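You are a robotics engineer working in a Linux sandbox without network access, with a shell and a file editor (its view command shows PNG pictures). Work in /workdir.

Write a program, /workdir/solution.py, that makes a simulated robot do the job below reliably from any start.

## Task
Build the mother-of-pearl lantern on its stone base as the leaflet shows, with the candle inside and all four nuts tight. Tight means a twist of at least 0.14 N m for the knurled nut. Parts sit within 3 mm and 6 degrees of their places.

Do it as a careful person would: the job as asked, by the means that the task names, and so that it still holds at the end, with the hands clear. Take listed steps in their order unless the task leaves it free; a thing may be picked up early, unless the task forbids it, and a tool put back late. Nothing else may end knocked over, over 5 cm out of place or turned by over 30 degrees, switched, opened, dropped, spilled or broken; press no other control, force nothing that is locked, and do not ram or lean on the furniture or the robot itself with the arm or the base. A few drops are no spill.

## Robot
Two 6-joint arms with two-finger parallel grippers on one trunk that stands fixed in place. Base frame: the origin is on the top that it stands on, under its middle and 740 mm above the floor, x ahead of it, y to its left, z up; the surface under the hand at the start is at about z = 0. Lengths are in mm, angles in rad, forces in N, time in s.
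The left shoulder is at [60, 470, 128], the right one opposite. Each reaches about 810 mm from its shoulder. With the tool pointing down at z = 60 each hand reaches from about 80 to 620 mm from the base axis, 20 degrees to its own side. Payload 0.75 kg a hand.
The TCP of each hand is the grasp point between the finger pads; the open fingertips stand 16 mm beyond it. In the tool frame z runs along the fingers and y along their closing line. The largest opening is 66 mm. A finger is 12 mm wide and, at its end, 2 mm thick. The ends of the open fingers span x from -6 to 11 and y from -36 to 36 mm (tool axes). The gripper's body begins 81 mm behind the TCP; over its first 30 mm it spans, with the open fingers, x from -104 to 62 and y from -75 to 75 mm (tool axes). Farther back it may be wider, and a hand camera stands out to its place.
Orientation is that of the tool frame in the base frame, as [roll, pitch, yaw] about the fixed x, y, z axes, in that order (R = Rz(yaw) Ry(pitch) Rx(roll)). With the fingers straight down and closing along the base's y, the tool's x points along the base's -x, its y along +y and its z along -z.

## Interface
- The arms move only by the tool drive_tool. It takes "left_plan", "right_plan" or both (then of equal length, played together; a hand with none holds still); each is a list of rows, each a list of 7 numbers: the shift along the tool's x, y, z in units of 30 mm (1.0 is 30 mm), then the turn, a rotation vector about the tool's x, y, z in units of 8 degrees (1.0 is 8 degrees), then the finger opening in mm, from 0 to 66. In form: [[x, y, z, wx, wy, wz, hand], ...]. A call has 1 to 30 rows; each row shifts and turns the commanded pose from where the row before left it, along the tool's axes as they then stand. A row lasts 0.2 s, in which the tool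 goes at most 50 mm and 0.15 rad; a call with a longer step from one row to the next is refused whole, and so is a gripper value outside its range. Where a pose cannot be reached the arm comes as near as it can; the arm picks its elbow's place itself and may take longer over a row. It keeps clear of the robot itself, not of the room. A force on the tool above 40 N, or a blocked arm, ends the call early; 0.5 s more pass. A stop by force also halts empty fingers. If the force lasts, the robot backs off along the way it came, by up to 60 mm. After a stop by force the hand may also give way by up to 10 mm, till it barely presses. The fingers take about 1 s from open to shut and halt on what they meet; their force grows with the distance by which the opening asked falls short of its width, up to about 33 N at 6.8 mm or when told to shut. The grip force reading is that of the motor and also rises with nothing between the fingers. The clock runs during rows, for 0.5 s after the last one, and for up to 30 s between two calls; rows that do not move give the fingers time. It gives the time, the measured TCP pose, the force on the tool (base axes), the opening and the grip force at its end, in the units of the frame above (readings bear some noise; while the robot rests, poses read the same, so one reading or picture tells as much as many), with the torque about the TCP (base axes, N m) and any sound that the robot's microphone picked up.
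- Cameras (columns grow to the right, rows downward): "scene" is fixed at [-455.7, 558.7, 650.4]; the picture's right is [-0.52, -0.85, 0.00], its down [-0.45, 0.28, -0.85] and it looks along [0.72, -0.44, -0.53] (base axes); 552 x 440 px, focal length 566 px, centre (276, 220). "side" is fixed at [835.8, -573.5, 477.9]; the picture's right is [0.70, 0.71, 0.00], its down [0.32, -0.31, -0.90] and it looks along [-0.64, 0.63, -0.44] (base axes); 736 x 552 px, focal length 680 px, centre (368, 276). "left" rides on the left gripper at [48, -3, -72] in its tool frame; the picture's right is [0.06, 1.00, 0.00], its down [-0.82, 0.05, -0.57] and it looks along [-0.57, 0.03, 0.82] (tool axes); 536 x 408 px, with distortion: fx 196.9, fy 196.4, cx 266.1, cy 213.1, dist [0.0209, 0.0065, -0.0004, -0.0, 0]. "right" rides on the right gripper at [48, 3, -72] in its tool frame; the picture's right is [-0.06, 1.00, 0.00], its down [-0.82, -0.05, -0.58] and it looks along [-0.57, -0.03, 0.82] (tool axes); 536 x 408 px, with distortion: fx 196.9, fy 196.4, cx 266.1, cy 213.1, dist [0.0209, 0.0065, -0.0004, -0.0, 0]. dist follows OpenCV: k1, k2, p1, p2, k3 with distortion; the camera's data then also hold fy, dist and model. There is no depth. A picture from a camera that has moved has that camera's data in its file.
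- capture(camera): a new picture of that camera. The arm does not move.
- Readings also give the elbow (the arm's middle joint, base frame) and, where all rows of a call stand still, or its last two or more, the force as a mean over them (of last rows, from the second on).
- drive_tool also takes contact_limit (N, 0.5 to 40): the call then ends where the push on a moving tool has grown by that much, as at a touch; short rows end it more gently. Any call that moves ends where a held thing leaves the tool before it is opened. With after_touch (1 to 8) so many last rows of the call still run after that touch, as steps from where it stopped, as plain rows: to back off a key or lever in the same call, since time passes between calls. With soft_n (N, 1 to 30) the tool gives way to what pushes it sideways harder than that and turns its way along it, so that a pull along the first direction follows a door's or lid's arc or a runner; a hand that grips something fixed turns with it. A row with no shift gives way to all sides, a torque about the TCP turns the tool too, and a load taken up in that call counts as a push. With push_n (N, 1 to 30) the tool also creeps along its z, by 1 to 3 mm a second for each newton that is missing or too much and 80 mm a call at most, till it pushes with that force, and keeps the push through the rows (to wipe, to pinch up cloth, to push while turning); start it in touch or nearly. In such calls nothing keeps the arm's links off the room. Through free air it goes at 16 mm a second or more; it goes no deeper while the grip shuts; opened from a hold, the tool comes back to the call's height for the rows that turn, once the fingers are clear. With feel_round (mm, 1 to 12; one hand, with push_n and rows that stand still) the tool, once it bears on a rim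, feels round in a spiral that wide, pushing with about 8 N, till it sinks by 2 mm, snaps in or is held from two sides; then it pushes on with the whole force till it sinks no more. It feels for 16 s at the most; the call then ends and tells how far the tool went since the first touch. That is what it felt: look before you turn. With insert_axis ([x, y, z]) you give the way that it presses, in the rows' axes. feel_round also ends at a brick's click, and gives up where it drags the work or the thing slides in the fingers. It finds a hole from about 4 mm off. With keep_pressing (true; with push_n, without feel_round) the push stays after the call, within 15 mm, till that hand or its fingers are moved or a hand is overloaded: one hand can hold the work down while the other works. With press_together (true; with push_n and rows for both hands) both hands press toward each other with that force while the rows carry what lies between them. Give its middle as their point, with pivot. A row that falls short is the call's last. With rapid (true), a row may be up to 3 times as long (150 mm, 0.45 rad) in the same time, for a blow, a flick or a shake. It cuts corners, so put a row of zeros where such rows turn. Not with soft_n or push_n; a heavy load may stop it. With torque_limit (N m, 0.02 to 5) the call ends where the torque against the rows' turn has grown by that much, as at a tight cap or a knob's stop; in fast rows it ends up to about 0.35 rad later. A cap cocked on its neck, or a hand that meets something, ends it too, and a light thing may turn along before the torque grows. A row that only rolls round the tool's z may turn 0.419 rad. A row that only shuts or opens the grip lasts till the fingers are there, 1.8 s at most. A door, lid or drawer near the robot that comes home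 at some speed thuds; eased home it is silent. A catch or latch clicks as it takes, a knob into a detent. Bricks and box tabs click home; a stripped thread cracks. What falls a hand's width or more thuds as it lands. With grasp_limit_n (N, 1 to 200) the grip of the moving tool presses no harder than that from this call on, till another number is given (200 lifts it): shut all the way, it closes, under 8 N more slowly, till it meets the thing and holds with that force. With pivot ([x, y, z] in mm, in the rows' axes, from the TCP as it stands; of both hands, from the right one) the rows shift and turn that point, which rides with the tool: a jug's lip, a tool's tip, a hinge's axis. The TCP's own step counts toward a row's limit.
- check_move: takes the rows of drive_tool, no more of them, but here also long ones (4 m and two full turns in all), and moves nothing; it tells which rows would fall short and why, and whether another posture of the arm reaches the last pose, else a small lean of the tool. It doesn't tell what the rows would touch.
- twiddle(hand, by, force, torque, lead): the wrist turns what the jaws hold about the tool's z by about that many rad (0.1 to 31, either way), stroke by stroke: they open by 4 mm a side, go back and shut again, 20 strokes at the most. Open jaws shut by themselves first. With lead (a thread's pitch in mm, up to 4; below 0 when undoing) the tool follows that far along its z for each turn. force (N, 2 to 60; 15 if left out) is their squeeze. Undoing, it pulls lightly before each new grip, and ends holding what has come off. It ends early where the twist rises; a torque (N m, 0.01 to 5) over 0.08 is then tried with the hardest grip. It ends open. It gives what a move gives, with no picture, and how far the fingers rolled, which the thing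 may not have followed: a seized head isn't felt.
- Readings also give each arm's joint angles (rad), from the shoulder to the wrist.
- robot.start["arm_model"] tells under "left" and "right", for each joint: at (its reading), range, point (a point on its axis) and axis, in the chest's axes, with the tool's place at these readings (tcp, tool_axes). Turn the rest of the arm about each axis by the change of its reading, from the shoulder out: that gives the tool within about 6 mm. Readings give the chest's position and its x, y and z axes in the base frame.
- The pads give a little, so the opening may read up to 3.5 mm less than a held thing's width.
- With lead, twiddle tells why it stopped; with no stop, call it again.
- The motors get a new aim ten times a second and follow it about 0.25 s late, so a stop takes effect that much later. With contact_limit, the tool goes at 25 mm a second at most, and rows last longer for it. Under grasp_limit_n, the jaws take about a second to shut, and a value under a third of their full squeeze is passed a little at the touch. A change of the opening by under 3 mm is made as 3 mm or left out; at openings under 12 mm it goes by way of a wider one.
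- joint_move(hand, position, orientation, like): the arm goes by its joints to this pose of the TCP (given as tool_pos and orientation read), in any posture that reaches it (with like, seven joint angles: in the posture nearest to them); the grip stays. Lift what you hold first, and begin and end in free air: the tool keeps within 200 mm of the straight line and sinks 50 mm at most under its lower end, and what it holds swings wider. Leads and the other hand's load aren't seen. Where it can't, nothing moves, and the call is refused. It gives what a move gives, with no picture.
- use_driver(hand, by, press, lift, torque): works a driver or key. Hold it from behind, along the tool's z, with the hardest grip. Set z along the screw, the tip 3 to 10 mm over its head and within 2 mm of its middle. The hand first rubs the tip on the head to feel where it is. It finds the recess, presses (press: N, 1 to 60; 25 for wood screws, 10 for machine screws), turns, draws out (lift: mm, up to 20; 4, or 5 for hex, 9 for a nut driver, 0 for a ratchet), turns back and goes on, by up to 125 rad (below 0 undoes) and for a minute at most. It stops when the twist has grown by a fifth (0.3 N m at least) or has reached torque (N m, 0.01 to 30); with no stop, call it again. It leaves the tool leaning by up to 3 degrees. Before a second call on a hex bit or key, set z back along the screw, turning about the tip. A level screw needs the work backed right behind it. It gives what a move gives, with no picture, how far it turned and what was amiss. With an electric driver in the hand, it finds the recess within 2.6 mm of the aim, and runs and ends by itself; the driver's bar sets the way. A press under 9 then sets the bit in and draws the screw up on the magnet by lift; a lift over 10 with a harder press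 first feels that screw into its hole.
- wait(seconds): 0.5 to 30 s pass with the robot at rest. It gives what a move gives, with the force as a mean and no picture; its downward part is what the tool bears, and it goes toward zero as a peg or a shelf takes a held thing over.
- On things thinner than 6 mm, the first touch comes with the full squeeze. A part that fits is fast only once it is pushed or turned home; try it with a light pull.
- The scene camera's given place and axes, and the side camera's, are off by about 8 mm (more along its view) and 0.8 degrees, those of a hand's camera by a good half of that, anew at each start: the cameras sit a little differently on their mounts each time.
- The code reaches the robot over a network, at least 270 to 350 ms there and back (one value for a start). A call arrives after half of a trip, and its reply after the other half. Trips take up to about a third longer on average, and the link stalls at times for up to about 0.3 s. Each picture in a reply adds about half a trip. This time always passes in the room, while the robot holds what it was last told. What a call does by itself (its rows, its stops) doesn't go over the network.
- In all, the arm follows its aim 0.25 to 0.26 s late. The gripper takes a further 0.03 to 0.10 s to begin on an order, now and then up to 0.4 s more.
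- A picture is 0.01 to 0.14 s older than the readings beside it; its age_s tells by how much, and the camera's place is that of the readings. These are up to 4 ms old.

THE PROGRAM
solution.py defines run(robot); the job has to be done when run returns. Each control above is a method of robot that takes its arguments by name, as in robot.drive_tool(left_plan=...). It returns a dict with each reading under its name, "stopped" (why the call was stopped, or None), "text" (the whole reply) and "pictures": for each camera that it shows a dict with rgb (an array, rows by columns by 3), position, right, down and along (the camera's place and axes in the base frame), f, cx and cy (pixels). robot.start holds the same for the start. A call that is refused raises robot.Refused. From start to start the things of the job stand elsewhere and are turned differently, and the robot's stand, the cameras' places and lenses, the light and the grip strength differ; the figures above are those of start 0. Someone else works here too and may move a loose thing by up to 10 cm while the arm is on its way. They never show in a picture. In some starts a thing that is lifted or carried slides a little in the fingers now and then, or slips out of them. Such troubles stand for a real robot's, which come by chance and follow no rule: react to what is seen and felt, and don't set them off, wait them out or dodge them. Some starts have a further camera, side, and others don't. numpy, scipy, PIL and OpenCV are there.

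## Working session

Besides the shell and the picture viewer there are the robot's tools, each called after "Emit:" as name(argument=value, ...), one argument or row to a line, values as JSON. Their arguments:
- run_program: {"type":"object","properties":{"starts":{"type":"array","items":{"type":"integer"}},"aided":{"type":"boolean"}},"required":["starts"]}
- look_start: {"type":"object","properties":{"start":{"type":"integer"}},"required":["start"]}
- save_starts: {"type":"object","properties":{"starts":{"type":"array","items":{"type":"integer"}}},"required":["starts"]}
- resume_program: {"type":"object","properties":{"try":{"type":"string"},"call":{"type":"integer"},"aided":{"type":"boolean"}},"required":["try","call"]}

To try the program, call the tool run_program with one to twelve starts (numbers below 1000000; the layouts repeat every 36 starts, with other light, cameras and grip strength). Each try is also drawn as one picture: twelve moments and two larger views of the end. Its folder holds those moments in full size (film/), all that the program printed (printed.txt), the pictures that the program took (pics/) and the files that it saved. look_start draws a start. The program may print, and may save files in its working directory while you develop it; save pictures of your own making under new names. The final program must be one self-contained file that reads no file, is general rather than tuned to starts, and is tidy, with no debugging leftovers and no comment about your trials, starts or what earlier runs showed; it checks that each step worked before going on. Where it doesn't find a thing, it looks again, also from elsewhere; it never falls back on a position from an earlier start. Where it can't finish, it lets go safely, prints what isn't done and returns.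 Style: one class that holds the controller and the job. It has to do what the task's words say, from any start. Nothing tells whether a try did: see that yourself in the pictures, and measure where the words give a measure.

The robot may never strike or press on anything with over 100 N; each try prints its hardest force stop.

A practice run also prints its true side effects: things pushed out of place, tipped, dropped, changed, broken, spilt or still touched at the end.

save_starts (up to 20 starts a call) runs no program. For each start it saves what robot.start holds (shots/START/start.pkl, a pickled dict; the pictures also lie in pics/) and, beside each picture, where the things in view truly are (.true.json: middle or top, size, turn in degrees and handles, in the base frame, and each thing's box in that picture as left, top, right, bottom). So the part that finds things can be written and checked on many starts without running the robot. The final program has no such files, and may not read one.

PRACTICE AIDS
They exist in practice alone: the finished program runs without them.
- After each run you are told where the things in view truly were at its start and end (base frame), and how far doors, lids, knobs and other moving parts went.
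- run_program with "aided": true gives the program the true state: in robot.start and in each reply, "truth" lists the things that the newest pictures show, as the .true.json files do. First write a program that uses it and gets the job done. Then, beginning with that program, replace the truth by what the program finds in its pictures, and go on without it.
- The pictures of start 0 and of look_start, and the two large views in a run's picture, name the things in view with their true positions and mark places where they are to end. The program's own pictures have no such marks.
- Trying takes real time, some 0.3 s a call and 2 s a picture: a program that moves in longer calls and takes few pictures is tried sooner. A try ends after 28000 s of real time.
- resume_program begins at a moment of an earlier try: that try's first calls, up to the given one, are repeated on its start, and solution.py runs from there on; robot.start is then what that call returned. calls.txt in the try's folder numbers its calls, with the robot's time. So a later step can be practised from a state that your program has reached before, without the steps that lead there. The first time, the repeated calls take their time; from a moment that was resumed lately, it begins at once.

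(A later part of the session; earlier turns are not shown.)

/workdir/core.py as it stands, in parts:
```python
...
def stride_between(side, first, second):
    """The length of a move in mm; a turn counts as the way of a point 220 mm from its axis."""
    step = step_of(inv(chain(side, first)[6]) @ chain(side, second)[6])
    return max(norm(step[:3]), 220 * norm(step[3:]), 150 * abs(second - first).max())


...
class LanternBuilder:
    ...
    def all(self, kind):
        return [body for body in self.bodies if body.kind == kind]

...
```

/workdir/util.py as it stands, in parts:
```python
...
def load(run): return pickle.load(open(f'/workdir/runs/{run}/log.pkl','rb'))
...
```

```bash
cd /workdir && grep -v "roll -2.70" runs/024_start157/printed.txt | awk '$1+0>=700' | cut -c1-150 | head -230
```

```text
 703   roll 2.70 -> 2.686 20.4 [-2.0, -1.4, -0.8] twist 0.09 
 706   nut at 0.4 share 0.88 [ 0.6  0.8 -3.7] base (332.2 -4.5 0.0 | 0.0 0.0 -0.1)
 709   roll 2.70 -> -2.505 20.6 [5.2, 10.5, 8.8] twist -0.17 STOP
 711   roll -2.48 -> -2.496 20.6 [-5.6, -11.5, -5.4] twist 0.19 
 712   roll -2.45 -> -2.473 20.6 [-8.8, -16.4, -6.2] twist 0.21 
 713   roll -2.43 -> -2.445 20.6 [-3.2, -7.4, -0.2] twist 0.28 
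 714   roll -2.40 -> -2.421 20.6 [-3.3, -6.8, -0.8] twist 0.29 
 715   roll -2.38 -> -2.398 20.6 [0.3, -2.2, -0.3] twist 0.27 
 718   tight at 0.3, twist 0.263 base (332.3 -4.8 0.0 | 0.0 0.0 -0.2)
 719 TAKE nut 3 right tilt 0 [141.  -4.   0.] seat None q [1.39 0.52 1.51 0.06 1.1  0.13] cost 0.0 drop 0
 722 confirm 0.7643363307595902 0.7643363307595902
 724 take miss [-0.1  1.1  0.1] [ 0.1  0.1 -0. ] share 0.83
 725 gripped 20.4 of 22.0 29.5
 727 held (-0.6 0.1 -0.3 | 0.2 0.2 -0.0) share 0.73
 727 LEAVE nut 3 right tilt 0 [376. -49. 145.] seat 1 q [0.92 0.63 0.83 0.06 1.67 0.18] cost 0.4 drop 0
 732   to 13.5: (-0.0 -0.4 12.8 | -0.0 -0.8 -0.3) share 0.46 (0.1 0.0 0.1 | -0.1 0.8 0.0)
 734   to 4.0: (0.0 -0.0 6.8 | -0.4 -0.2 -0.4) share 0.40 (0.3 0.0 -0.3 | -0.2 0.8 0.0)
 735   roll 2.70 -> 2.690 20.6 [-10.2, -13.6, -13.1] twist 0.05 
 738   pulled (-0.1 1.0 5.0 | -2.7 0.7 -97.5)
 741 left (0.1 0.1 5.5 | 0.1 0.0 150.0) share 0.85
 746   nut at 5.4 share 0.73 [ -3.2   1.2 -26.5] base (331.3 -7.0 0.0 | 0.0 0.0 -1.8)
 748   nut at 5.4 share 0.70 [-3.1  1.1 -0.7] base (331.2 -7.0 0.0 | 0.0 0.0 -1.8)
 750   nut at 5.4 share 0.78 [-3.2  0.7 -0.2] base (331.1 -6.9 0.0 | 0.0 0.0 -1.8)
 752   nut at 5.5 share 0.72 [-3.   0.8 -0.4] base (331.1 -6.9 0.0 | 0.0 0.0 -1.8)
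 757   roll 2.70 -> 2.691 20.4 [0.8, 1.4, 0.3] twist 0.04 
 760   nut at 4.6 share 0.67 [-1.   1.1 -0.1] base (331.2 -7.2 0.0 | 0.0 0.0 -2.0)
 762   nut at 4.7 share 0.66 [-0.4  0.6  0. ] base (331.2 -7.2 0.0 | 0.0 0.0 -2.0)
 765   roll 2.70 -> 2.686 20.4 [-6.1, -10.9, -2.8] twist 0.05 
 768   nut at 3.9 share 0.69 [-0.  -1.6  0.3] base (331.9 -9.6 0.0 | 0.0 0.0 -4.0)
 770   nut at 3.8 share 0.64 [-2.8  0.6  0.2] base (331.9 -9.5 0.0 | 0.0 0.0 -4.0)
 772   nut at 3.8 share 0.67 [-0.2 -0.  -1.7] base (331.9 -9.6 0.0 | 0.0 0.0 -4.0)
 775   roll 2.70 -> 2.688 20.4 [-9.0, -13.5, -3.5] twist 0.04 
 778   nut at 3.0 share 0.68 [ 0.7 -0.5 -0.1] base (331.9 -11.1 0.0 | 0.0 0.0 -5.2)
 781   roll 2.70 -> 2.693 20.6 [-13.5, -17.9, -8.9] twist 0.05 
 784   nut at 2.2 share 0.76 [-0.1 -1.1 -0.1] base (332.2 -11.8 0.0 | 0.0 0.0 -5.7)
 787   roll 2.70 -> 2.686 20.6 [-1.5, -4.8, -0.1] twist 0.01 
 790   nut at 1.4 share 0.78 [-0.8 -1.5  0.5] base (332.5 -12.6 0.0 | 0.0 0.0 -6.4)
 792   nut at 1.3 share 0.72 [-2.5  0.4  0.7] base (332.5 -12.7 0.0 | 0.0 0.0 -6.5)
 794   nut at 1.3 share 0.71 [ 0.   1.  -1.2] base (332.4 -12.7 0.0 | 0.0 0.0 -6.5)
 799   roll 2.70 -> 2.690 20.6 [2.7, 2.4, 2.0] twist 0.08 
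 802   nut at 0.4 share 0.59 [ 1.2 -0.1 -0.5] base (332.8 -14.6 0.0 | 0.0 0.0 -8.0)
 805   roll 2.70 -> -2.238 20.6 [7.0, 9.5, 7.3] twist -0.16 STOP
 807   roll -2.21 -> -2.227 20.6 [-4.6, -6.7, -0.1] twist 0.20 
 808   roll -2.19 -> -2.201 20.6 [-4.2, -6.5, 0.2] twist 0.24 
 809   roll -2.16 -> -2.178 20.6 [-3.5, -6.0, -0.7] twist 0.22 
 810   roll -2.14 -> -2.157 20.6 [-6.4, -9.2, -1.0] twist 0.23 
 811   roll -2.11 -> -2.126 20.6 [-1.7, -4.4, 1.0] twist 0.29 
 812   roll -2.09 -> -2.107 20.6 [-2.8, -6.2, 0.2] twist 0.30 
 815   tight at 0.3, twist 0.262 base (332.8 -14.8 0.0 | 0.0 0.0 -8.0)
 816 TAKE nut 2 right tilt 0 [ 174. -321.    0.] seat None q [ 0.91 -0.29  2.64  0.06  0.78 -0.09] cost 0.2 drop 0
 819 confirm 0.8384101487854462 0.8384101487854462
 821 take miss [-0.7 -0.3  1.3] [-0.   0.7  0.4] share 0.90
 822 gripped 20.6 of 22.0 30.2
 824 held (-0.5 -0.1 -1.7 | 0.1 -0.4 0.0) share 0.73
 824 LEAVE nut 2 right tilt -0 [180.   0.   0.] seat None q [1.31 0.57 1.44 0.06 1.13 0.05] cost 0.0 drop 0
 829   to 5.0: (0.3 0.8 2.5 | -0.0 0.1 0.0) share 0.66 (-0.3 0.1 0.2 | -0.1 0.2 0.0)
 831   to -1.5: (-0.1 1.0 0.6 | -0.0 -0.3 0.2) share 0.64 (-0.5 0.1 0.5 | -0.1 0.5 0.0)
 834 left (-0.1 0.9 0.0 | 0.0 0.0 0.0) share 0.93
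 834 TAKE nut 2 left tilt 0 [179.   0.   0.] seat None q [-1.32  0.57  1.44  0.01  1.15  0.04] cost 0.0 drop 0
 841 confirm 0.9401396838367198 0.9401396838367198
 843 take miss [-1.  -3.6 -1. ] [ 0.3 -0.2  0.3] share 0.94
 845 take miss [-0.3 -0.3  0.7] [-0.  -0.2  0.1] share 0.91
 846 gripped 20.4 of 22.0 29.9
 848 held (-0.2 0.1 -0.2 | -0.1 -0.2 0.0) share 0.70
 848 LEAVE nut 2 left tilt -0 [296.  36. 145.] seat 3 q [-1.07  0.49  1.08  0.01  1.59  0.17] cost 0.5 drop 0
 854   to 13.5: (3.6 0.7 9.8 | 0.4 -0.6 -0.2) share 0.59 (-0.0 -0.0 -0.0 | 0.1 0.3 -0.0)
 856   to 13.5: (3.6 0.8 10.5 | 0.0 -0.9 0.3) share 0.61 (0.1 -0.0 -0.2 | 0.0 0.0 0.0)
 858   to 13.5: (2.9 3.1 10.1 | 0.7 -0.8 -0.3) share 0.56 (0.2 -0.0 -0.3 | 0.1 0.2 0.0)
 860   to 4.0: (2.5 2.6 7.2 | 0.3 -2.7 -0.3) share 0.52 (-0.3 -0.1 -0.1 | 0.1 2.9 0.0)
 861   roll 2.70 -> 2.690 20.6 [-1.7, 1.1, 10.6] twist 0.06 
 864   pulled (-6.0 -3.1 7.9 | 4.4 -1.2 154.9)
 867 left (0.0 -0.2 5.1 | 0.1 0.1 -104.5) share 0.08
 867 TROUBLE the nut is not where it was left
 876 discover nut 2 [186.  56.   0.] [0. 0. 1.] rank 0 [0.75, 0.8, 1.06]
 876 discover nut 2 [186.  55.  22.] [ 0.  0. -1.] rank 2 [0.85, 0.94, 0.98]
 885 discover nut 2 [188.  55.   0.] [0. 0. 1.] rank 0 [0.79, 0.52, 0.58]
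 885 discover nut 2 [187.  54.  22.] [ 0.  0. -1.] rank 2 [0.92, 0.92, 0.84]
 885 TAKE nut 2 left tilt -132 [187.  54.  22.] seat None q [-1.48  0.91  1.04  0.48  1.91 -2.49] cost 0.9 drop 0
 889 confirm 0.8803956096868618 0.8803956096868618
 891 take miss [-2.3  1.5  1.9] [-0.5  0.   0.4] share 0.54
 893 take miss [-0.2  0.1  0.4] [-0.2 -0.4  0.1] share 0.56
 894 gripped 20.4 of 22.0 29.9
 896 held (-2.1 0.1 3.0 | -0.1 7.6 0.0) share 0.51
 896 LEAVE nut 2 left tilt -124 [125.  31.  11.] seat None q [-1.34  0.84  1.06 -0.17  1.83 -0.24] cost 0.0 drop 0
 901   to 5.0: (1.9 0.7 -0.4 | -0.3 0.5 -0.2) share 0.59 (0.2 0.0 -0.3 | -0.0 0.1 0.0)
 903   to -1.5: (-1.3 0.1 0.3 | -0.0 -0.9 0.1) share 0.56 (-0.3 0.0 0.0 | -0.1 0.9 0.1)
 906 left (0.0 3.0 -2.1 | -0.8 -0.0 -0.0) share 0.92
 906 TAKE nut 2 left tilt 45 [129.  30.  11.] seat None q [-1.6   0.24  2.31  1.84  0.4   0.94] cost 2.0 drop 0
 910 confirm 0.9251498280707441 0.9251498280707441
 912 take miss [ 1.4 -1.7  1.2] [ 0.7  0.5 -0.4] share 0.94
 914 take miss [ 0.6 -1.5  1.1] [ 0.5  0.3 -0.3] share 0.97
 916 take miss [ 0.  -0.6 -0.2] [ 0.   0.  -0.3] share 0.94
 917 gripped 20.6 of 22.0 29.7
 919 held (0.6 0.0 -0.3 | -0.1 -0.3 0.1) share 0.86
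 919 LEAVE nut 2 left tilt 45 [120. -40.   0.] seat None q [-1.23  0.46  1.87 -1.2   0.62  1.88] cost 0.9 drop 0
 924   to 5.0: (1.7 1.3 6.1 | 0.4 0.8 -0.1) share 0.66 (0.1 -0.0 -0.0 | 0.1 -1.0 -0.0)
 926   to -1.5: (2.4 1.8 1.7 | 0.5 0.3 0.1) share 0.61 (0.2 -0.0 -0.2 | 0.1 -0.6 -0.1)
 929 left (3.8 1.6 0.0 | 0.0 0.0 0.0) share 0.95
 929 TAKE nut 2 left tilt 0 [120. -44.   0.] seat None q [-1.45  0.68  1.24  0.01  1.24 -0.09] cost 0.0 drop 0
 933 confirm 0.8284848020935122 0.8284848020935122
 935 take miss [-0.8  1.2  0. ] [0.  0.1 0.1] share 0.88
 936 gripped 20.6 of 22.0 30.7
 938 held (0.3 -0.0 0.5 | -0.1 -0.3 -0.0) share 0.75
 938 LEAVE nut 2 left tilt -0 [294.  37. 145.] seat 3 q [-1.07  0.48  1.09  0.01  1.59  0.16] cost 0.3 drop 0
 943   to 13.5: (1.7 1.3 13.7 | 0.2 0.7 -0.4) share 0.63 (-0.4 -0.0 0.5 | 0.0 -0.3 -0.0)
 945   to 13.5: (2.6 0.2 11.1 | 0.0 -0.3 0.1) share 0.61 (-0.1 0.0 0.2 | 0.1 -0.0 0.0)
 947   to 13.5: (2.9 0.6 10.5 | 0.1 -0.5 0.1) share 0.58 (-0.0 -0.0 0.1 | 0.1 -0.3 -0.0)
 949   to 4.0: (2.9 1.2 8.1 | 0.3 0.3 -0.6) share 0.60 (0.0 0.0 0.1 | 0.1 -0.2 0.0)
 951   wiggle 4.0: (1.1 0.0 5.9 | -0.1 0.1 0.1) share 0.55 (-0.2 0.0 -0.3 | 0.2 0.3 0.0)
 952   roll 2.70 -> 2.690 20.6 [7.6, -15.4, 1.7] twist 0.05 
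 955   pulled (-1.7 1.3 6.4 | 2.3 -1.8 159.0)
 958 left (0.2 0.1 5.5 | 0.1 0.0 -104.1) share 0.84
 963   nut at 5.6 share 0.66 [ -3.3   2.3 -26. ] base (322.2 -1.7 0.0 | 0.0 0.0 -12.7)
 965   nut at 5.5 share 0.77 [-3.5  0.6  1.4] base (322.2 -1.6 0.0 | 0.0 0.0 -12.6)
 967   nut at 5.5 share 0.76 [ 0.1 -1.4 -0.7] base (322.1 -1.7 0.0 | 0.0 0.0 -12.6)
 970   roll 2.70 -> 2.698 20.6 [0.9, -2.2, 0.0] twist 0.03 
 973   nut at 4.7 share 0.78 [-1.7 -0.7  1.4] base (321.8 -0.9 0.0 | 0.0 0.0 -13.0)
 975   nut at 4.7 share 0.78 [-0.7  0.   1.3] base (321.7 -0.8 0.0 | 0.0 0.0 -13.1)
 978   roll 2.70 -> 2.693 18.7 [-6.0, 8.8, -0.2] twist 0.08 
 981   nut at 4.2 share 0.85 [ 8.3 -1.1  4.2] base (317.3 9.2 0.0 | 0.0 0.0 -15.1)
 983   nut at 4.1 share 0.72 [-3.4  0.4 -0.6] base (317.3 9.3 0.0 | 0.0 0.0 -15.1)
 985   nut at 4.1 share 0.80 [-0.6 -0.2  1.6] base (317.3 9.2 0.0 | 0.0 0.0 -15.0)
 988   roll 2.70 -> 2.695 20.6 [-4.0, 3.7, -1.9] twist 0.02 
 991   nut at 3.3 share 0.78 [-0.9 -0.3  3.5] base (316.0 10.3 0.0 | 0.0 0.0 -15.9)
 993   nut at 3.3 share 0.75 [-0.9 -0.2 -1.9] base (316.1 10.3 0.0 | 0.0 0.0 -15.9)
 996   roll 2.70 -> 2.693 20.4 [4.8, -13.2, 4.0] twist 0.07 
 999   nut at 2.5 share 0.73 [-0.8 -0.7 -1.5] base (314.5 11.8 0.0 | 0.0 0.0 -16.5)
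1002   roll 2.70 -> 2.697 20.6 [0.8, -5.9, 3.9] twist 0.04 
1005   nut at 1.7 share 0.75 [-0.7 -1.7 -0.6] base (312.2 13.0 0.0 | 0.0 0.0 -18.0)
1007   nut at 1.6 share 0.73 [-3.1 -0.4  0.6] base (312.4 13.0 0.0 | 0.0 0.0 -18.1)
1009   nut at 1.5 share 0.77 [-0.7 -0.7 -0.7] base (312.2 13.1 0.0 | 0.0 0.0 -18.1)
1014   roll 2.70 -> 2.697 20.4 [-1.6, -0.5, -0.6] twist 0.04 
1017   nut at 0.7 share 0.76 [-1.1  0.2 -0.2] base (312.6 14.8 0.0 | 0.0 0.0 -17.3)
1022   roll 2.70 -> 2.679 20.4 [-0.9, 1.6, -0.2] twist 0.31 
1025   nut at 0.3 share 0.84 [ 1.1 -1.5  0.3] base (309.5 17.8 0.0 | 0.0 0.0 -18.3)
1027   nut at 0.2 share 0.76 [-1.9  0.3  1.2] base (309.7 17.9 0.0 | 0.0 0.0 -18.3)
1029   nut at 0.3 share 0.77 [-0.2 -0.3  0.1] base (309.7 17.9 0.0 | 0.0 0.0 -18.3)
1032   roll 2.70 -> -2.559 20.6 [-3.4, 8.8, 0.3] twist -0.28 STOP
1034   roll -2.54 -> -2.557 20.6 [-7.1, 15.3, -8.3] twist 0.20 
1035   roll -2.51 -> -2.536 20.6 [-3.9, 9.2, -1.6] twist 0.24 
1036   roll -2.49 -> -2.508 20.6 [-4.4, 10.0, -2.4] twist 0.29 
1037   roll -2.46 -> -2.489 20.6 [-3.9, 8.4, -1.4] twist 0.27 
1038   roll -2.44 -> -2.459 20.6 [-0.2, 1.4, 0.3] twist 0.34 
1041   tight at 0.3, twist 0.284 base (309.5 17.9 0.0 | 0.0 0.0 -18.3)
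1042 TAKE nut 4 right tilt 0 [ 263. -129.    0.] seat None q [1.02 0.31 1.87 0.05 0.95 0.81] cost 0.1 drop 0
1047 confirm 0.9052410904128828 0.9052410904128828
1049 take miss [-0.4  0.7  0.9] [ 0.2 -0.1  0.1] share 0.90
1050 gripped 20.4 of 22.0 30.2
1052 held (0.2 0.2 -1.6 | 0.1 -0.5 0.0) share 0.72
1052 LEAVE nut 4 right tilt -0 [120.  40.   0.] seat None q [ 1.44  0.67  1.26  0.05  1.21 -0.08] cost 0.0 drop 0
1057   to 5.0: (-0.5 1.1 4.5 | -0.1 0.5 0.3) share 0.59 (-0.0 -0.1 -0.0 | 0.0 -0.1 -0.0)
1059   to -1.5: (-0.8 0.8 0.2 | -0.1 0.2 0.4) share 0.61 (-0.2 -0.0 0.4 | -0.0 -0.1 -0.0)
1062 left (-0.9 0.3 0.0 | 0.0 0.0 -0.0) share 0.80
1062 TAKE nut 4 left tilt 0 [120.  39.   0.] seat None q [-1.43  0.42  1.7   0.    1.04 -0.07] cost 0.0 drop 0
1069 confirm 0.8826417504105815 0.8826417504105815
1071 take miss [-1.6  0.1  3. ] [-0.1  0.6  0.1] share 0.90
1073 take miss [-1.2 -0.2  1.5] [ 0.1  0.3 -0.2] share 0.95
1074 gripped 20.4 of 22.0 29.8
1076 held (0.6 0.1 -0.3 | 0.0 -0.4 0.0) share 0.71
1076 LEAVE nut 4 left tilt -0 [366.  45. 145.] seat 2 q [-0.94  0.64  0.82  0.01  1.7  -0.05] cost 0.4 drop 0
1082   to 13.5: (3.7 1.4 12.8 | 0.1 -0.6 0.1) share 0.61 (-0.1 -0.0 -0.0 | 0.1 0.1 0.0)
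1084   to 13.5: (1.3 1.9 12.4 | 0.3 0.2 0.1) share 0.55 (-0.2 0.0 0.4 | -0.0 -0.4 -0.0)
1086   to 13.5: (1.2 0.7 9.4 | 0.4 -0.6 -0.4) share 0.58 (0.0 -0.0 -0.1 | 0.0 0.0 -0.0)
1088   to 4.0: (0.8 0.1 5.4 | 0.0 -0.4 0.2) share 0.48 (-0.2 0.0 -0.3 | 0.1 0.6 0.0)
1089   roll 2.70 -> 2.691 20.4 [3.2, -5.4, -2.9] twist 0.06 
1092   pulled (0.9 -0.3 6.1 | 2.6 -1.1 171.9)
1095 left (0.2 -0.0 5.5 | 0.1 0.1 -121.9) share 0.76
1100   nut at 5.2 share 0.69 [ -0.6   2.6 -21.3] base (309.1 20.2 0.0 | 0.0 0.0 -17.0)
1102   nut at 5.4 share 0.75 [-1.5  1.9  2.3] base (309.0 20.4 0.0 | 0.0 0.0 -17.0)
1104   nut at 5.3 share 0.72 [0.6 0.2 1.4] base (309.0 20.5 0.0 | 0.0 0.0 -17.0)
1107   roll 2.70 -> 2.688 20.4 [5.6, -5.5, 6.7] twist 0.02 
1110   nut at 4.6 share 0.72 [1.5 2.3 1.6] base (308.9 21.2 0.0 | 0.0 0.0 -16.5)
1112   nut at 4.6 share 0.75 [-0.7  2.7  3.3] base (308.9 21.4 0.0 | 0.0 0.0 -16.5)
1114   nut at 4.6 share 0.71 [ 1.   0.1 -4.5] base (308.9 21.4 0.0 | 0.0 0.0 -16.5)
1116   nut at 4.6 share 0.83 [-0.2  0.6  6.2] base (308.8 21.4 0.0 | 0.0 0.0 -16.5)
1121   roll 2.70 -> 2.691 20.4 [4.2, -4.0, -0.7] twist 0.06 
1124   nut at 3.8 share 0.74 [ 0.3  1.3 -2.4] base (308.9 21.4 0.0 | 0.0 0.0 -16.6)
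1127   roll 2.70 -> 2.686 20.6 [-5.3, 10.7, -3.1] twist 0.01 
1130   nut at 3.0 share 0.71 [ 1.1  2.5 -1.9] base (308.7 22.0 0.0 | 0.0 0.0 -16.2)
1132   nut at 2.9 share 0.69 [-2.2  2.6  4.9] base (308.7 22.0 0.0 | 0.0 0.0 -16.2)
1134   nut at 2.9 share 0.63 [1.9 1.4 0.3] base (308.6 21.9 0.0 | 0.0 0.0 -16.2)
1136   nut at 2.9 share 0.70 [ 0.7 -0.3 -3.6] base (308.7 22.0 0.0 | 0.0 0.0 -16.2)
1139   roll 2.70 -> 2.688 20.6 [11.2, -14.1, 8.4] twist 0.07 
1142   nut at 2.1 share 0.72 [ 0.3  1.2 -3.8] base (308.7 22.2 0.0 | 0.0 0.0 -16.1)
1144   nut at 2.1 share 0.72 [-1.1  1.9  3.6] base (308.6 22.1 0.0 | 0.0 0.0 -16.1)
1146   nut at 2.0 share 0.69 [ 1.1  0.2 -3.4] base (308.5 22.1 0.0 | 0.0 0.0 -16.1)
1149   roll 2.70 -> 2.688 20.6 [0.9, 0.6, -0.5] twist 0.06 
1152   nut at 1.1 share 0.70 [ 0.5  1.7 -3.4] base (308.6 22.3 0.0 | 0.0 0.0 -16.0)
1154   nut at 1.1 share 0.68 [-1.5  2.5  2.7] base (308.5 22.3 0.0 | 0.0 0.0 -16.0)
1156   nut at 1.1 share 0.75 [1.4 0.2 0.2] base (308.4 22.4 0.0 | 0.0 0.0 -16.0)
1161   roll 2.70 -> 2.691 20.4 [1.9, -1.2, 0.7] twist 0.13 
1164   nut at 0.3 share 0.70 [1.8 1.6 1.8] base (308.5 22.4 0.0 | 0.0 0.0 -15.9)
1166   nut at 0.2 share 0.73 [-1.   1.4  4. ] base (308.5 22.4 0.0 | 0.0 0.0 -15.9)
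1168   nut at 0.2 share 0.76 [ 1.   0.7 -0.3] base (308.5 22.4 0.0 | 0.0 0.0 -15.9)
1171   roll 2.70 -> -2.508 20.4 [10.0, -13.0, 9.2] twist -0.20 STOP
1173   roll -2.48 -> -2.501 20.4 [-10.9, 14.5, -11.8] twist 0.18 
1174   roll -2.46 -> -2.473 20.4 [-13.5, 19.3, -16.8] twist 0.25 
1175   roll -2.43 -> -2.454 20.4 [-9.6, 14.9, -11.5] twist 0.24 
1176   roll -2.41 -> -2.423 20.4 [-9.4, 13.2, -5.8] twist 0.23 
1177   roll -2.38 -> -2.403 20.4 [-9.1, 14.2, -5.4] twist 0.23 
1178   roll -2.36 -> -2.374 20.4 [-9.7, 13.1, -6.2] twist 0.20 
1179   roll -2.33 -> -2.349 20.4 [-9.6, 15.2, -5.9] twist 0.19 
1180   roll -2.31 -> -2.323 20.6 [-10.3, 14.5, -5.9] twist 0.16 
1181   roll -2.28 -> -2.300 20.6 [-9.8, 14.7, -6.3] twist 0.23 
1182   roll -2.26 -> -2.278 20.6 [-13.6, 21.1, -9.6] twist 0.27 
1183   roll -2.23 -> -2.251 20.6 [-10.5, 15.2, -6.2] twist 0.29 
1184   roll -2.21 -> -2.225 20.6 [-9.3, 14.0, -6.0] twist 0.30 
1187   tight at 0.2, twist 0.274 base (308.6 22.3 0.0 | 0.0 0.0 -15.9)
1188 TAKE cowl 1 left tilt 0 [262. 440.   0.] seat None q [-0.14 -0.3   2.54  0.01  0.92 -0.09] cost 0.0 drop 0
1191 confirm 0.5474946106006313 0.5474946106006313
1193 take miss [-3.7 -0.5 -0.8] [-0.1  0.6 -0. ] share 0.51
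1195 take miss [-1.  -0.1  0.8] [-0.1  0.2 -0. ] share 0.53
1196 gripped 16.8 of 18.4 29.8
1198 held (0.9 0.1 0.7 | -0.1 0.3 0.0) share 0.67
1198 LEAVE cowl 1 left tilt 0 [309.  22. 138.] seat 0 q [-1.06  0.59  0.85  0.    1.71  0.06] cost 0.0 drop 0
1203   to 12.4: (-0.7 -0.8 15.8 | -0.2 0.0 0.1) share 0.57 (0.0 0.0 0.1 | 0.0 -0.1 0.0)
1205   to 2.4: (-0.2 -0.8 3.8 | -0.2 0.3 0.1) share 0.55 (0.0 0.0 0.3 | 0.1 0.0 0.1)
1207   to -2.0: (0.4 -0.9 -0.5 | -0.1 0.3 0.2) share 0.49 (0.2 0.0 0.2 | 0.1 -0.2 0.1)
1210 left (0.4 -0.9 -0.7 | -0.2 0.2 -0.1) share 0.58
```

```bash
cd /workdir && ls tmp/*.py | tr '\n' ' '; cat tmp/short3.py 2>/dev/null || cat tmp/short.py; cat > tmp/short9.py <<'EOF'
import sys; sys.path.insert(0,'/workdir')
from lab import *
rows=[]
for f in sorted(glob.glob('runs/02[134]_*/moves.pkl')):
    M=pickle.load(open(f,'rb'))
    for a,b in zip(M,M[1:]):
        if a['side']!=b['side'] or b['n']-a['n']!=2 or not b['learn'] or not a['learn']: continue
        d=stride_between(b['side'],b['start'],b['path'][-1])
        if d>9 or len(b['path'])>4: continue
        for j in range(6):
            rows.append((f[5:8]=='024',j,a['way'][j],b['way'][j],b['path'][-1][j]-b['start'][j],b['end'][j]-b['start'][j],a['path'][-1][j]-a['end'][j],b['path'][-1][j]-b['end'][j], b['aim'][j]-a['aim'][j], a['path'][-1][j]-a['start'][j]))
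R=np.array(rows,float); print(len(R)//6)
for j in range(5):
  for name,sel in (('same',R[:,2]==R[:,3]),('rev',R[:,2]==-R[:,3])):
    for w in (1,-1):
      r=R[(R[:,1]==j)&sel&(R[:,3]==w)&(abs(R[:,4])>1e-3)]
      if len(r)<8: continue
      A=np.c_[np.ones(len(r))*w,r[:,4]*1e3,r[:,6]*1e3]; y=r[:,7]*1e3
      c=np.linalg.lstsq(A,y,rcond=None)[0]
      print(j,name,w,len(r),'want %.1f'%(abs(r[:,4]).mean()*1e3),'short mean %.1f sd %.1f'%((y*w).mean(),y.std()),'fit',c.round(2),'res %.1f'%(y-A@c).std())
EOF
python tmp/short9.py
```

```text
tmp/_res.py tmp/addlay.py tmp/bshare.py tmp/c15.py tmp/col.py tmp/crop.py tmp/d115.py tmp/dbgtravel.py tmp/disc.py tmp/disc2.py tmp/disc3.py tmp/disc4.py tmp/drag.py tmp/drops.py tmp/e1.py tmp/e2.py tmp/e3.py tmp/e4.py tmp/ed1.py tmp/ed2.py tmp/ed3.py tmp/f2.py tmp/fake.py tmp/fallen.py tmp/fing.py tmp/fing2.py tmp/fitnut.py tmp/fitpost.py tmp/fric.py tmp/go1.py tmp/lay.py tmp/leant.py tmp/lefts.py tmp/loop.py tmp/near.py tmp/nutv.py tmp/off.py tmp/pair.py tmp/probe.py tmp/probe_an.py tmp/probe_fit.py tmp/probe_fit2.py tmp/pulls.py tmp/rel.py tmp/short.py tmp/short2.py tmp/short3.py tmp/t1.py tmp/t2.py tmp/t3.py tmp/t4.py tmp/t5.py tmp/t6.py tmp/t7.py tmp/t8.py tmp/t9.py tmp/top.py tmp/track.py tmp/tw.py tmp/twists.py tmp/twists2.py tmp/wall.py tmp/why.py tmp/x1.py tmp/x_topple.py import sys; sys.path.insert(0,'/workdir')
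from lab import *
rows=[]
for f in sorted(glob.glob('/workdir/runs/023_*/moves.pkl')):
    run=f.split('/')[-2]; start,cs=calls(run); M=pickle.load(open(f,'rb'))
    def after(m):
        if m['n']<len(cs) and cs[m['n']][0]=='capture':
            side,p=list(cs[m['n']][2]['pictures'].items())[0]
            if side==m['side']: return joints_for(side,camera_pose(p)@inv(CAMERA_MOUNTS[side]))
    for a,b in zip(M,M[1:]):
        if a['learn'] and b['learn'] and a['side']==b['side'] and b['n']==a['n']+2 and abs(b['path'][-1]-a['path'][-1]).max()<0.012:
            qa,qb=after(a),after(b)
            if qa is None or qb is None: continue
            for j in range(6): rows.append((j,a['way'][j],b['way'][j],a['path'][-1][j]-qa[j],b['path'][-1][j]-qb[j],b['aim'][j]-a['aim'][j],qb[j]-qa[j],b['path'][-1][j]-qa[j]))
R=np.array(rows); R[:,3:]*=1e3
for j in range(6):
    for name,sel in (('same',R[:,1]*R[:,2]>0),('rev ',R[:,1]*R[:,2]<0)):
        r=R[(R[:,0]==j)&sel]; w=r[:,2]
        k=np.polyfit(r[:,3]*w,r[:,4]*w,1)
        k2=np.polyfit(r[:,5]*w,r[:,6]*w,1)
        print(j,name,len(r),'r1 %.1f+-%.1f r2 %.1f+-%.1f'%((r[:,3]*w).mean(),(r[:,3]*w).std(),(r[:,4]*w).mean(),(r[:,4]*w).std()),'r2=%.2f r1 %+.1f, rest %.1f'%(*k,(r[:,4]*w-np.polyval(k,r[:,3]*w)).std()),
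          '| went=%.2f daim %+.1f rest %.1f'%(*k2,(r[:,6]*w-np.polyval(k2,r[:,5]*w)).std()))
791
0 same 1 179 want 3.7 short mean 2.7 sd 2.5 fit [-0.43  0.2   0.74] res 1.5
0 same -1 157 want 3.2 short mean 0.9 sd 2.2 fit [-0.68  0.17  0.64] res 1.7
0 rev 1 131 want 2.9 short mean 1.0 sd 1.8 fit [0.26 0.08 0.25] res 1.7
0 rev -1 82 want 2.8 short mean 0.3 sd 2.0 fit [-0.03  0.03  0.31] res 1.9
1 same 1 204 want 5.7 short mean -0.1 sd 4.0 fit [-1.65  0.    0.66] res 3.1
1 same -1 206 want 7.2 short mean 4.2 sd 4.5 fit [-0.21  0.01  0.71] res 3.2
1 rev 1 107 want 6.9 short mean -0.5 sd 5.7 fit [-1.77  0.11  0.76] res 4.3
1 rev -1 161 want 7.0 short mean 3.5 sd 4.9 fit [0.23 0.15 0.52] res 3.9
2 same 1 374 want 18.8 short mean 3.3 sd 7.6 fit [-0.52  0.02  0.64] res 5.4
2 same -1 66 want 13.0 short mean 2.5 sd 8.6 fit [-1.15 -0.07  0.84] res 6.1
2 rev 1 77 want 18.9 short mean 1.8 sd 7.7 fit [-3.35  0.16  0.42] res 6.2
2 rev -1 211 want 10.5 short mean -2.6 sd 9.3 fit [-4.02 -0.05  0.78] res 7.4
3 same 1 236 want 4.7 short mean 2.3 sd 2.9 fit [0.04 0.15 0.52] res 2.4
3 same -1 138 want 4.6 short mean 1.9 sd 3.0 fit [0.62 0.01 0.38] res 2.8
3 rev 1 108 want 4.4 short mean 1.2 sd 2.9 fit [ 0.23  0.26 -0.06] res 2.8
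3 rev -1 105 want 3.4 short mean 0.7 sd 3.2 fit [-0.21  0.09  0.4 ] res 3.0
4 same 1 80 want 7.9 short mean 2.6 sd 6.1 fit [ 0.07 -0.17  0.86] res 4.5
4 same -1 369 want 16.7 short mean 1.2 sd 5.4 fit [-1.53  0.07  0.51] res 4.7
4 rev 1 198 want 7.7 short mean -1.4 sd 6.1 fit [-3.55  0.1   0.51] res 5.3
4 rev -1 74 want 14.7 short mean 0.7 sd 5.8 fit [-1.64  0.09  0.29] res 5.5
```

```bash
cd /workdir && cat > tmp/strokes.py <<'EOF'
import sys,re,glob; import numpy as np
np.set_printoptions(suppress=True,precision=2,linewidth=200)
rows=[]
for f in sorted(glob.glob('runs/%s_*/printed.txt'%(sys.argv[1] if len(sys.argv)>1 else '024'))):
    last=None; rolled=None; side=None
    for l in open(f):
        m=re.search(r'LEAVE nut \d (\w+) .* seat (\d) q \[(.*?)\]',l)
        if m: side=m[1]; seat=int(m[2]); q=[float(x) for x in m[3].split()]; last=None
        m=re.search(r'roll 2.70 -> (\S+) (\S+)',l)
        if m: rolled=(float(m[1]),float(m[2]))
        m=re.search(r'nut at (\S+) share \S+ \[(.*?)\] base \((\S+) (\S+) \S+ \| \S+ \S+ (\S+)\)',l)
        if m:
            cur=([float(x) for x in m[2].split()],np.array([float(m[i]) for i in (3,4,5)]),float(m[1]))
            if last and rolled and rolled[0]>2.6:
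                rod=np.array([[-44,-44],[44,-44],[44,44],[-44,44]])[seat]
                def at(b):
                    a=np.radians(b[2]); return b[:2]+np.array([[np.cos(a),-np.sin(a)],[np.sin(a),np.cos(a)]])@rod
                rows.append((int(f.split('start')[1].split('/')[0]),side=='left',seat,q[2],*last[0],*cur[0],*(at(cur[1])-at(last[1])),cur[1][2]-last[1][2],rolled[1]))
            last=cur; rolled=None
R=np.array(rows); print(len(R))
print('start left seat elbow n | before xyz | after xyz | drag xy yaw | rms drag')
for k in sorted({tuple(r[:3]) for r in R}):
    r=R[(R[:,:3]==k).all(1)]
    print('%d %d %d %.2f %d'%(*k,r[0,3],len(r)),r[:,4:7].mean(0),r[:,7:10].mean(0),r[:,10:13].mean(0),'%.1f'%np.sqrt((r[:,10:12]**2).sum(1).mean()))
A=np.c_[np.ones(len(R)),R[:,4:6]]
for i in (7,8): 
    c=np.linalg.lstsq(A,R[:,i],rcond=None)[0]; print(c,(R[:,i]-A@c).std())
d=np.hypot(R[:,10],R[:,11]); print('drag',np.percentile(d,[25,50,75,90,99]),'yaw',R[:,12].mean(),R[:,12].std())
for lo,hi in ((0,.5),(.5,1),(1,1.5),(1.5,9)):
    s=(np.hypot(R[:,4],R[:,5])>=lo)&(np.hypot(R[:,4],R[:,5])<hi); print(lo,hi,s.sum(),d[s].mean())
for lo,hi in ((-9,-2),(-2,-1),(-1,0),(0,1),(1,2),(2,9)):
    s=(R[:,6]>=lo)&(R[:,6]<hi); print('z',lo,hi,s.sum(),d[s].mean())
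EOF
python tmp/strokes.py
```

```text
265
start left seat elbow n | before xyz | after xyz | drag xy yaw | rms drag
144 0 0 1.16 6 [ 0.25  0.22 -0.1 ] [ 0.43  0.07 -0.45] [-0.11  0.05 -0.02] 0.2
144 0 1 0.71 6 [-0.17 -0.77  0.68] [-0.02 -1.37 -0.15] [-0.23 -0.35 -0.22] 0.5
144 1 2 0.79 6 [ 0.37  0.   -1.58] [ 0.43 -0.43 -3.7 ] [-0.08  0.4   0.18] 0.7
144 1 3 1.15 6 [0.48 0.35 0.75] [ 1.03  0.43 -0.1 ] [-0.02  0.03  0.  ] 0.2
148 0 0 1.59 6 [0.57 0.58 0.25] [ 1.72  2.07 -0.32] [ 0.04 -0.07  0.05] 0.4
148 0 1 1.29 6 [ 0.48 -0.48 -0.25] [ 0.83 -1.28 -1.87] [ 0.26 -0.2   0.02] 0.7
148 0 2 0.90 6 [ 0.8  -0.08  0.33] [ 1.53 -0.57 -1.77] [ 0.15 -0.1  -0.08] 0.3
148 0 3 1.23 6 [-0.18  0.25 -1.13] [-0.45  0.28 -1.78] [-0.05  0.03  0.  ] 0.4
150 0 0 1.52 6 [ 0.87 -0.55 -0.1 ] [ 0.98 -0.42 -0.73] [-0.22  0.18 -0.1 ] 0.5
150 0 1 1.30 6 [ 0.25 -0.57  0.45] [ 0.78 -1.5  -0.22] [ 0.19 -0.06 -0.02] 0.4
150 0 2 0.82 6 [-0.5   0.45 -2.07] [-1.35 -3.25 -5.  ] [ 2.59 -3.51 -1.63] 4.5
150 0 3 1.05 6 [ 0.27  0.67 -0.02] [ 1.02  1.2  -1.  ] [-0.52  0.96 -0.45] 1.3
152 0 0 1.13 6 [-0.25  0.43  0.78] [-0.4   0.67  1.12] [-0.2  -0.66  0.37] 1.1
152 0 1 0.84 6 [ 0.58  1.   -0.98] [ 1.58  1.5  -4.15] [-0.1  -0.4  -0.22] 0.5
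152 0 3 0.71 6 [-0.4   0.82 -1.85] [-0.58  0.78 -3.22] [-0.18  0.46 -0.22] 0.6
152 1 2 0.74 6 [-0.28  0.35  1.03] [0.62 1.12 1.38] [-0.29  1.89  0.9 ] 2.1
153 0 0 1.40 6 [ 0.6  -0.03 -1.17] [ 1.53  0.22 -3.47] [-0.73  0.64 -0.35] 1.3
153 0 1 1.11 6 [0.4  0.63 0.38] [ 1.02  0.98 -0.53] [-0.03 -0.38 -0.15] 0.6
153 0 2 0.79 6 [-1.    0.32  1.43] [-1.12  0.05  0.15] [ 0.23 -0.29 -0.15] 0.6
153 0 3 0.91 6 [0.25 0.27 0.45] [0.45 0.42 1.2 ] [-0.3  -0.09  0.05] 0.5
155 0 0 1.54 6 [0.67 0.52 0.37] [ 1.85  0.93 -0.97] [ 0.05 -0.07  0.  ] 0.2
155 0 1 1.30 6 [ 0.18 -0.87 -0.42] [ 0.3  -1.68 -1.22] [-0.24 -0.42 -0.17] 0.6
155 0 2 0.85 6 [-0.27  0.32 -0.07] [-0.98 -2.   -1.45] [ 1.43 -2.12 -0.98] 3.0
155 0 3 1.09 6 [ 0.25  0.67 -0.77] [ 0.73  1.22 -1.2 ] [-0.06  0.39 -0.17] 0.7
157 0 0 1.18 6 [ 0.38  0.33 -1.17] [ 0.57  0.65 -3.55] [ 0.03 -0.05  0.07] 0.2
157 0 1 0.83 6 [-0.5   0.13 -0.58] [-0.   -0.62  0.  ] [-0.54 -1.98 -1.02] 2.4
157 1 2 0.82 6 [ 0.65  0.37 -0.27] [ 0.92  1.77 -1.35] [-0.1   0.46  0.18] 0.7
157 1 3 1.09 7 [-0.67 -0.43 -0.3 ] [ 0.6  -0.83  1.01] [-1.04  3.19 -0.8 ] 4.8
158 0 0 1.58 6 [-0.    0.18 -1.38] [ 0.52 -0.1  -2.8 ] [-0.33 -1.01  0.4 ] 1.6
158 0 1 1.35 6 [ 0.3  -0.88 -0.07] [ 0.98 -2.42 -2.18] [ 0.01  0.07 -0.03] 0.2
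158 0 2 0.82 6 [-0.43 -0.28  1.15] [-1.73 -0.63  0.78] [ 0.63 -0.76 -0.38] 1.5
158 0 3 1.26 6 [ 0.58 -0.   -0.6 ] [ 1.   -0.23 -1.48] [-0.01  0.    0.02] 0.1
159 0 0 1.15 6 [-0.32  0.03 -1.37] [-0.37 -0.1  -2.1 ] [-0.11 -0.43  0.18] 0.8
159 0 1 0.74 6 [-0.35 -0.45 -2.23] [-0.37 -1.68 -4.45] [-0.01 -0.5  -0.23] 0.7
159 1 2 0.79 6 [-0.05  0.05 -1.7 ] [ 0.97  1.2  -5.9 ] [0.32 1.97 0.45] 2.4
159 1 3 1.16 6 [-0.48  0.82 -0.72] [-0.33  1.42 -0.07] [-0.13  0.41 -0.22] 0.6
161 0 0 1.16 6 [0.83 0.37 0.3 ] [0.53 1.75 0.55] [-0.12 -0.52  0.28] 0.8
161 0 1 0.81 6 [ 0.15 -0.2  -0.97] [ 0.97 -0.58 -2.35] [ 0.25 -0.1   0.07] 0.7
161 1 2 0.78 6 [-0.08  0.38  0.88] [0.17 0.3  3.  ] [-0.27  0.86  0.42] 1.0
161 1 3 1.11 6 [-0.13 -0.2  -2.53] [-0.03 -0.17 -3.35] [-0.12  0.87 -0.45] 1.1
164 0 0 1.15 6 [ 0.07  0.65 -2.47] [ 0.12  0.93 -3.22] [-0.08 -0.33  0.15] 0.4
164 0 1 0.78 6 [ 0.57 -0.5  -0.5 ] [ 1.15 -1.77 -4.98] [ 1.67 -0.21  0.52] 2.2
164 1 2 0.78 6 [ 0.53  0.37 -0.82] [ 0.73  0.3  -1.93] [-0.4   0.57  0.28] 1.0
164 1 3 1.14 6 [ 0.27 -0.97 -1.03] [ 0.53 -1.2  -1.62] [-0.02  0.    0.  ] 0.2
[0.32 0.76 0.2 ] 0.984992303498241
[-0.23  0.42  1.26] 1.060441669998519
drag [0.19 0.36 1.06 2.31 5.11] yaw -0.08150943396226415 0.5230512663874268
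0 0.5 47 0.6316749147434749
0.5 1 110 0.8993064006227507
1 1.5 102 0.8971402125919452
1.5 9 6 1.0835265011858617
z -9 -2 46 1.0461102023502864
z -2 -1 44 0.9784338953083946
z -1 0 65 0.6584450753624447
z 0 1 57 0.6596293278881061
z 1 2 37 1.0016854243237112
z 2 9 16 1.1243476726936665
```

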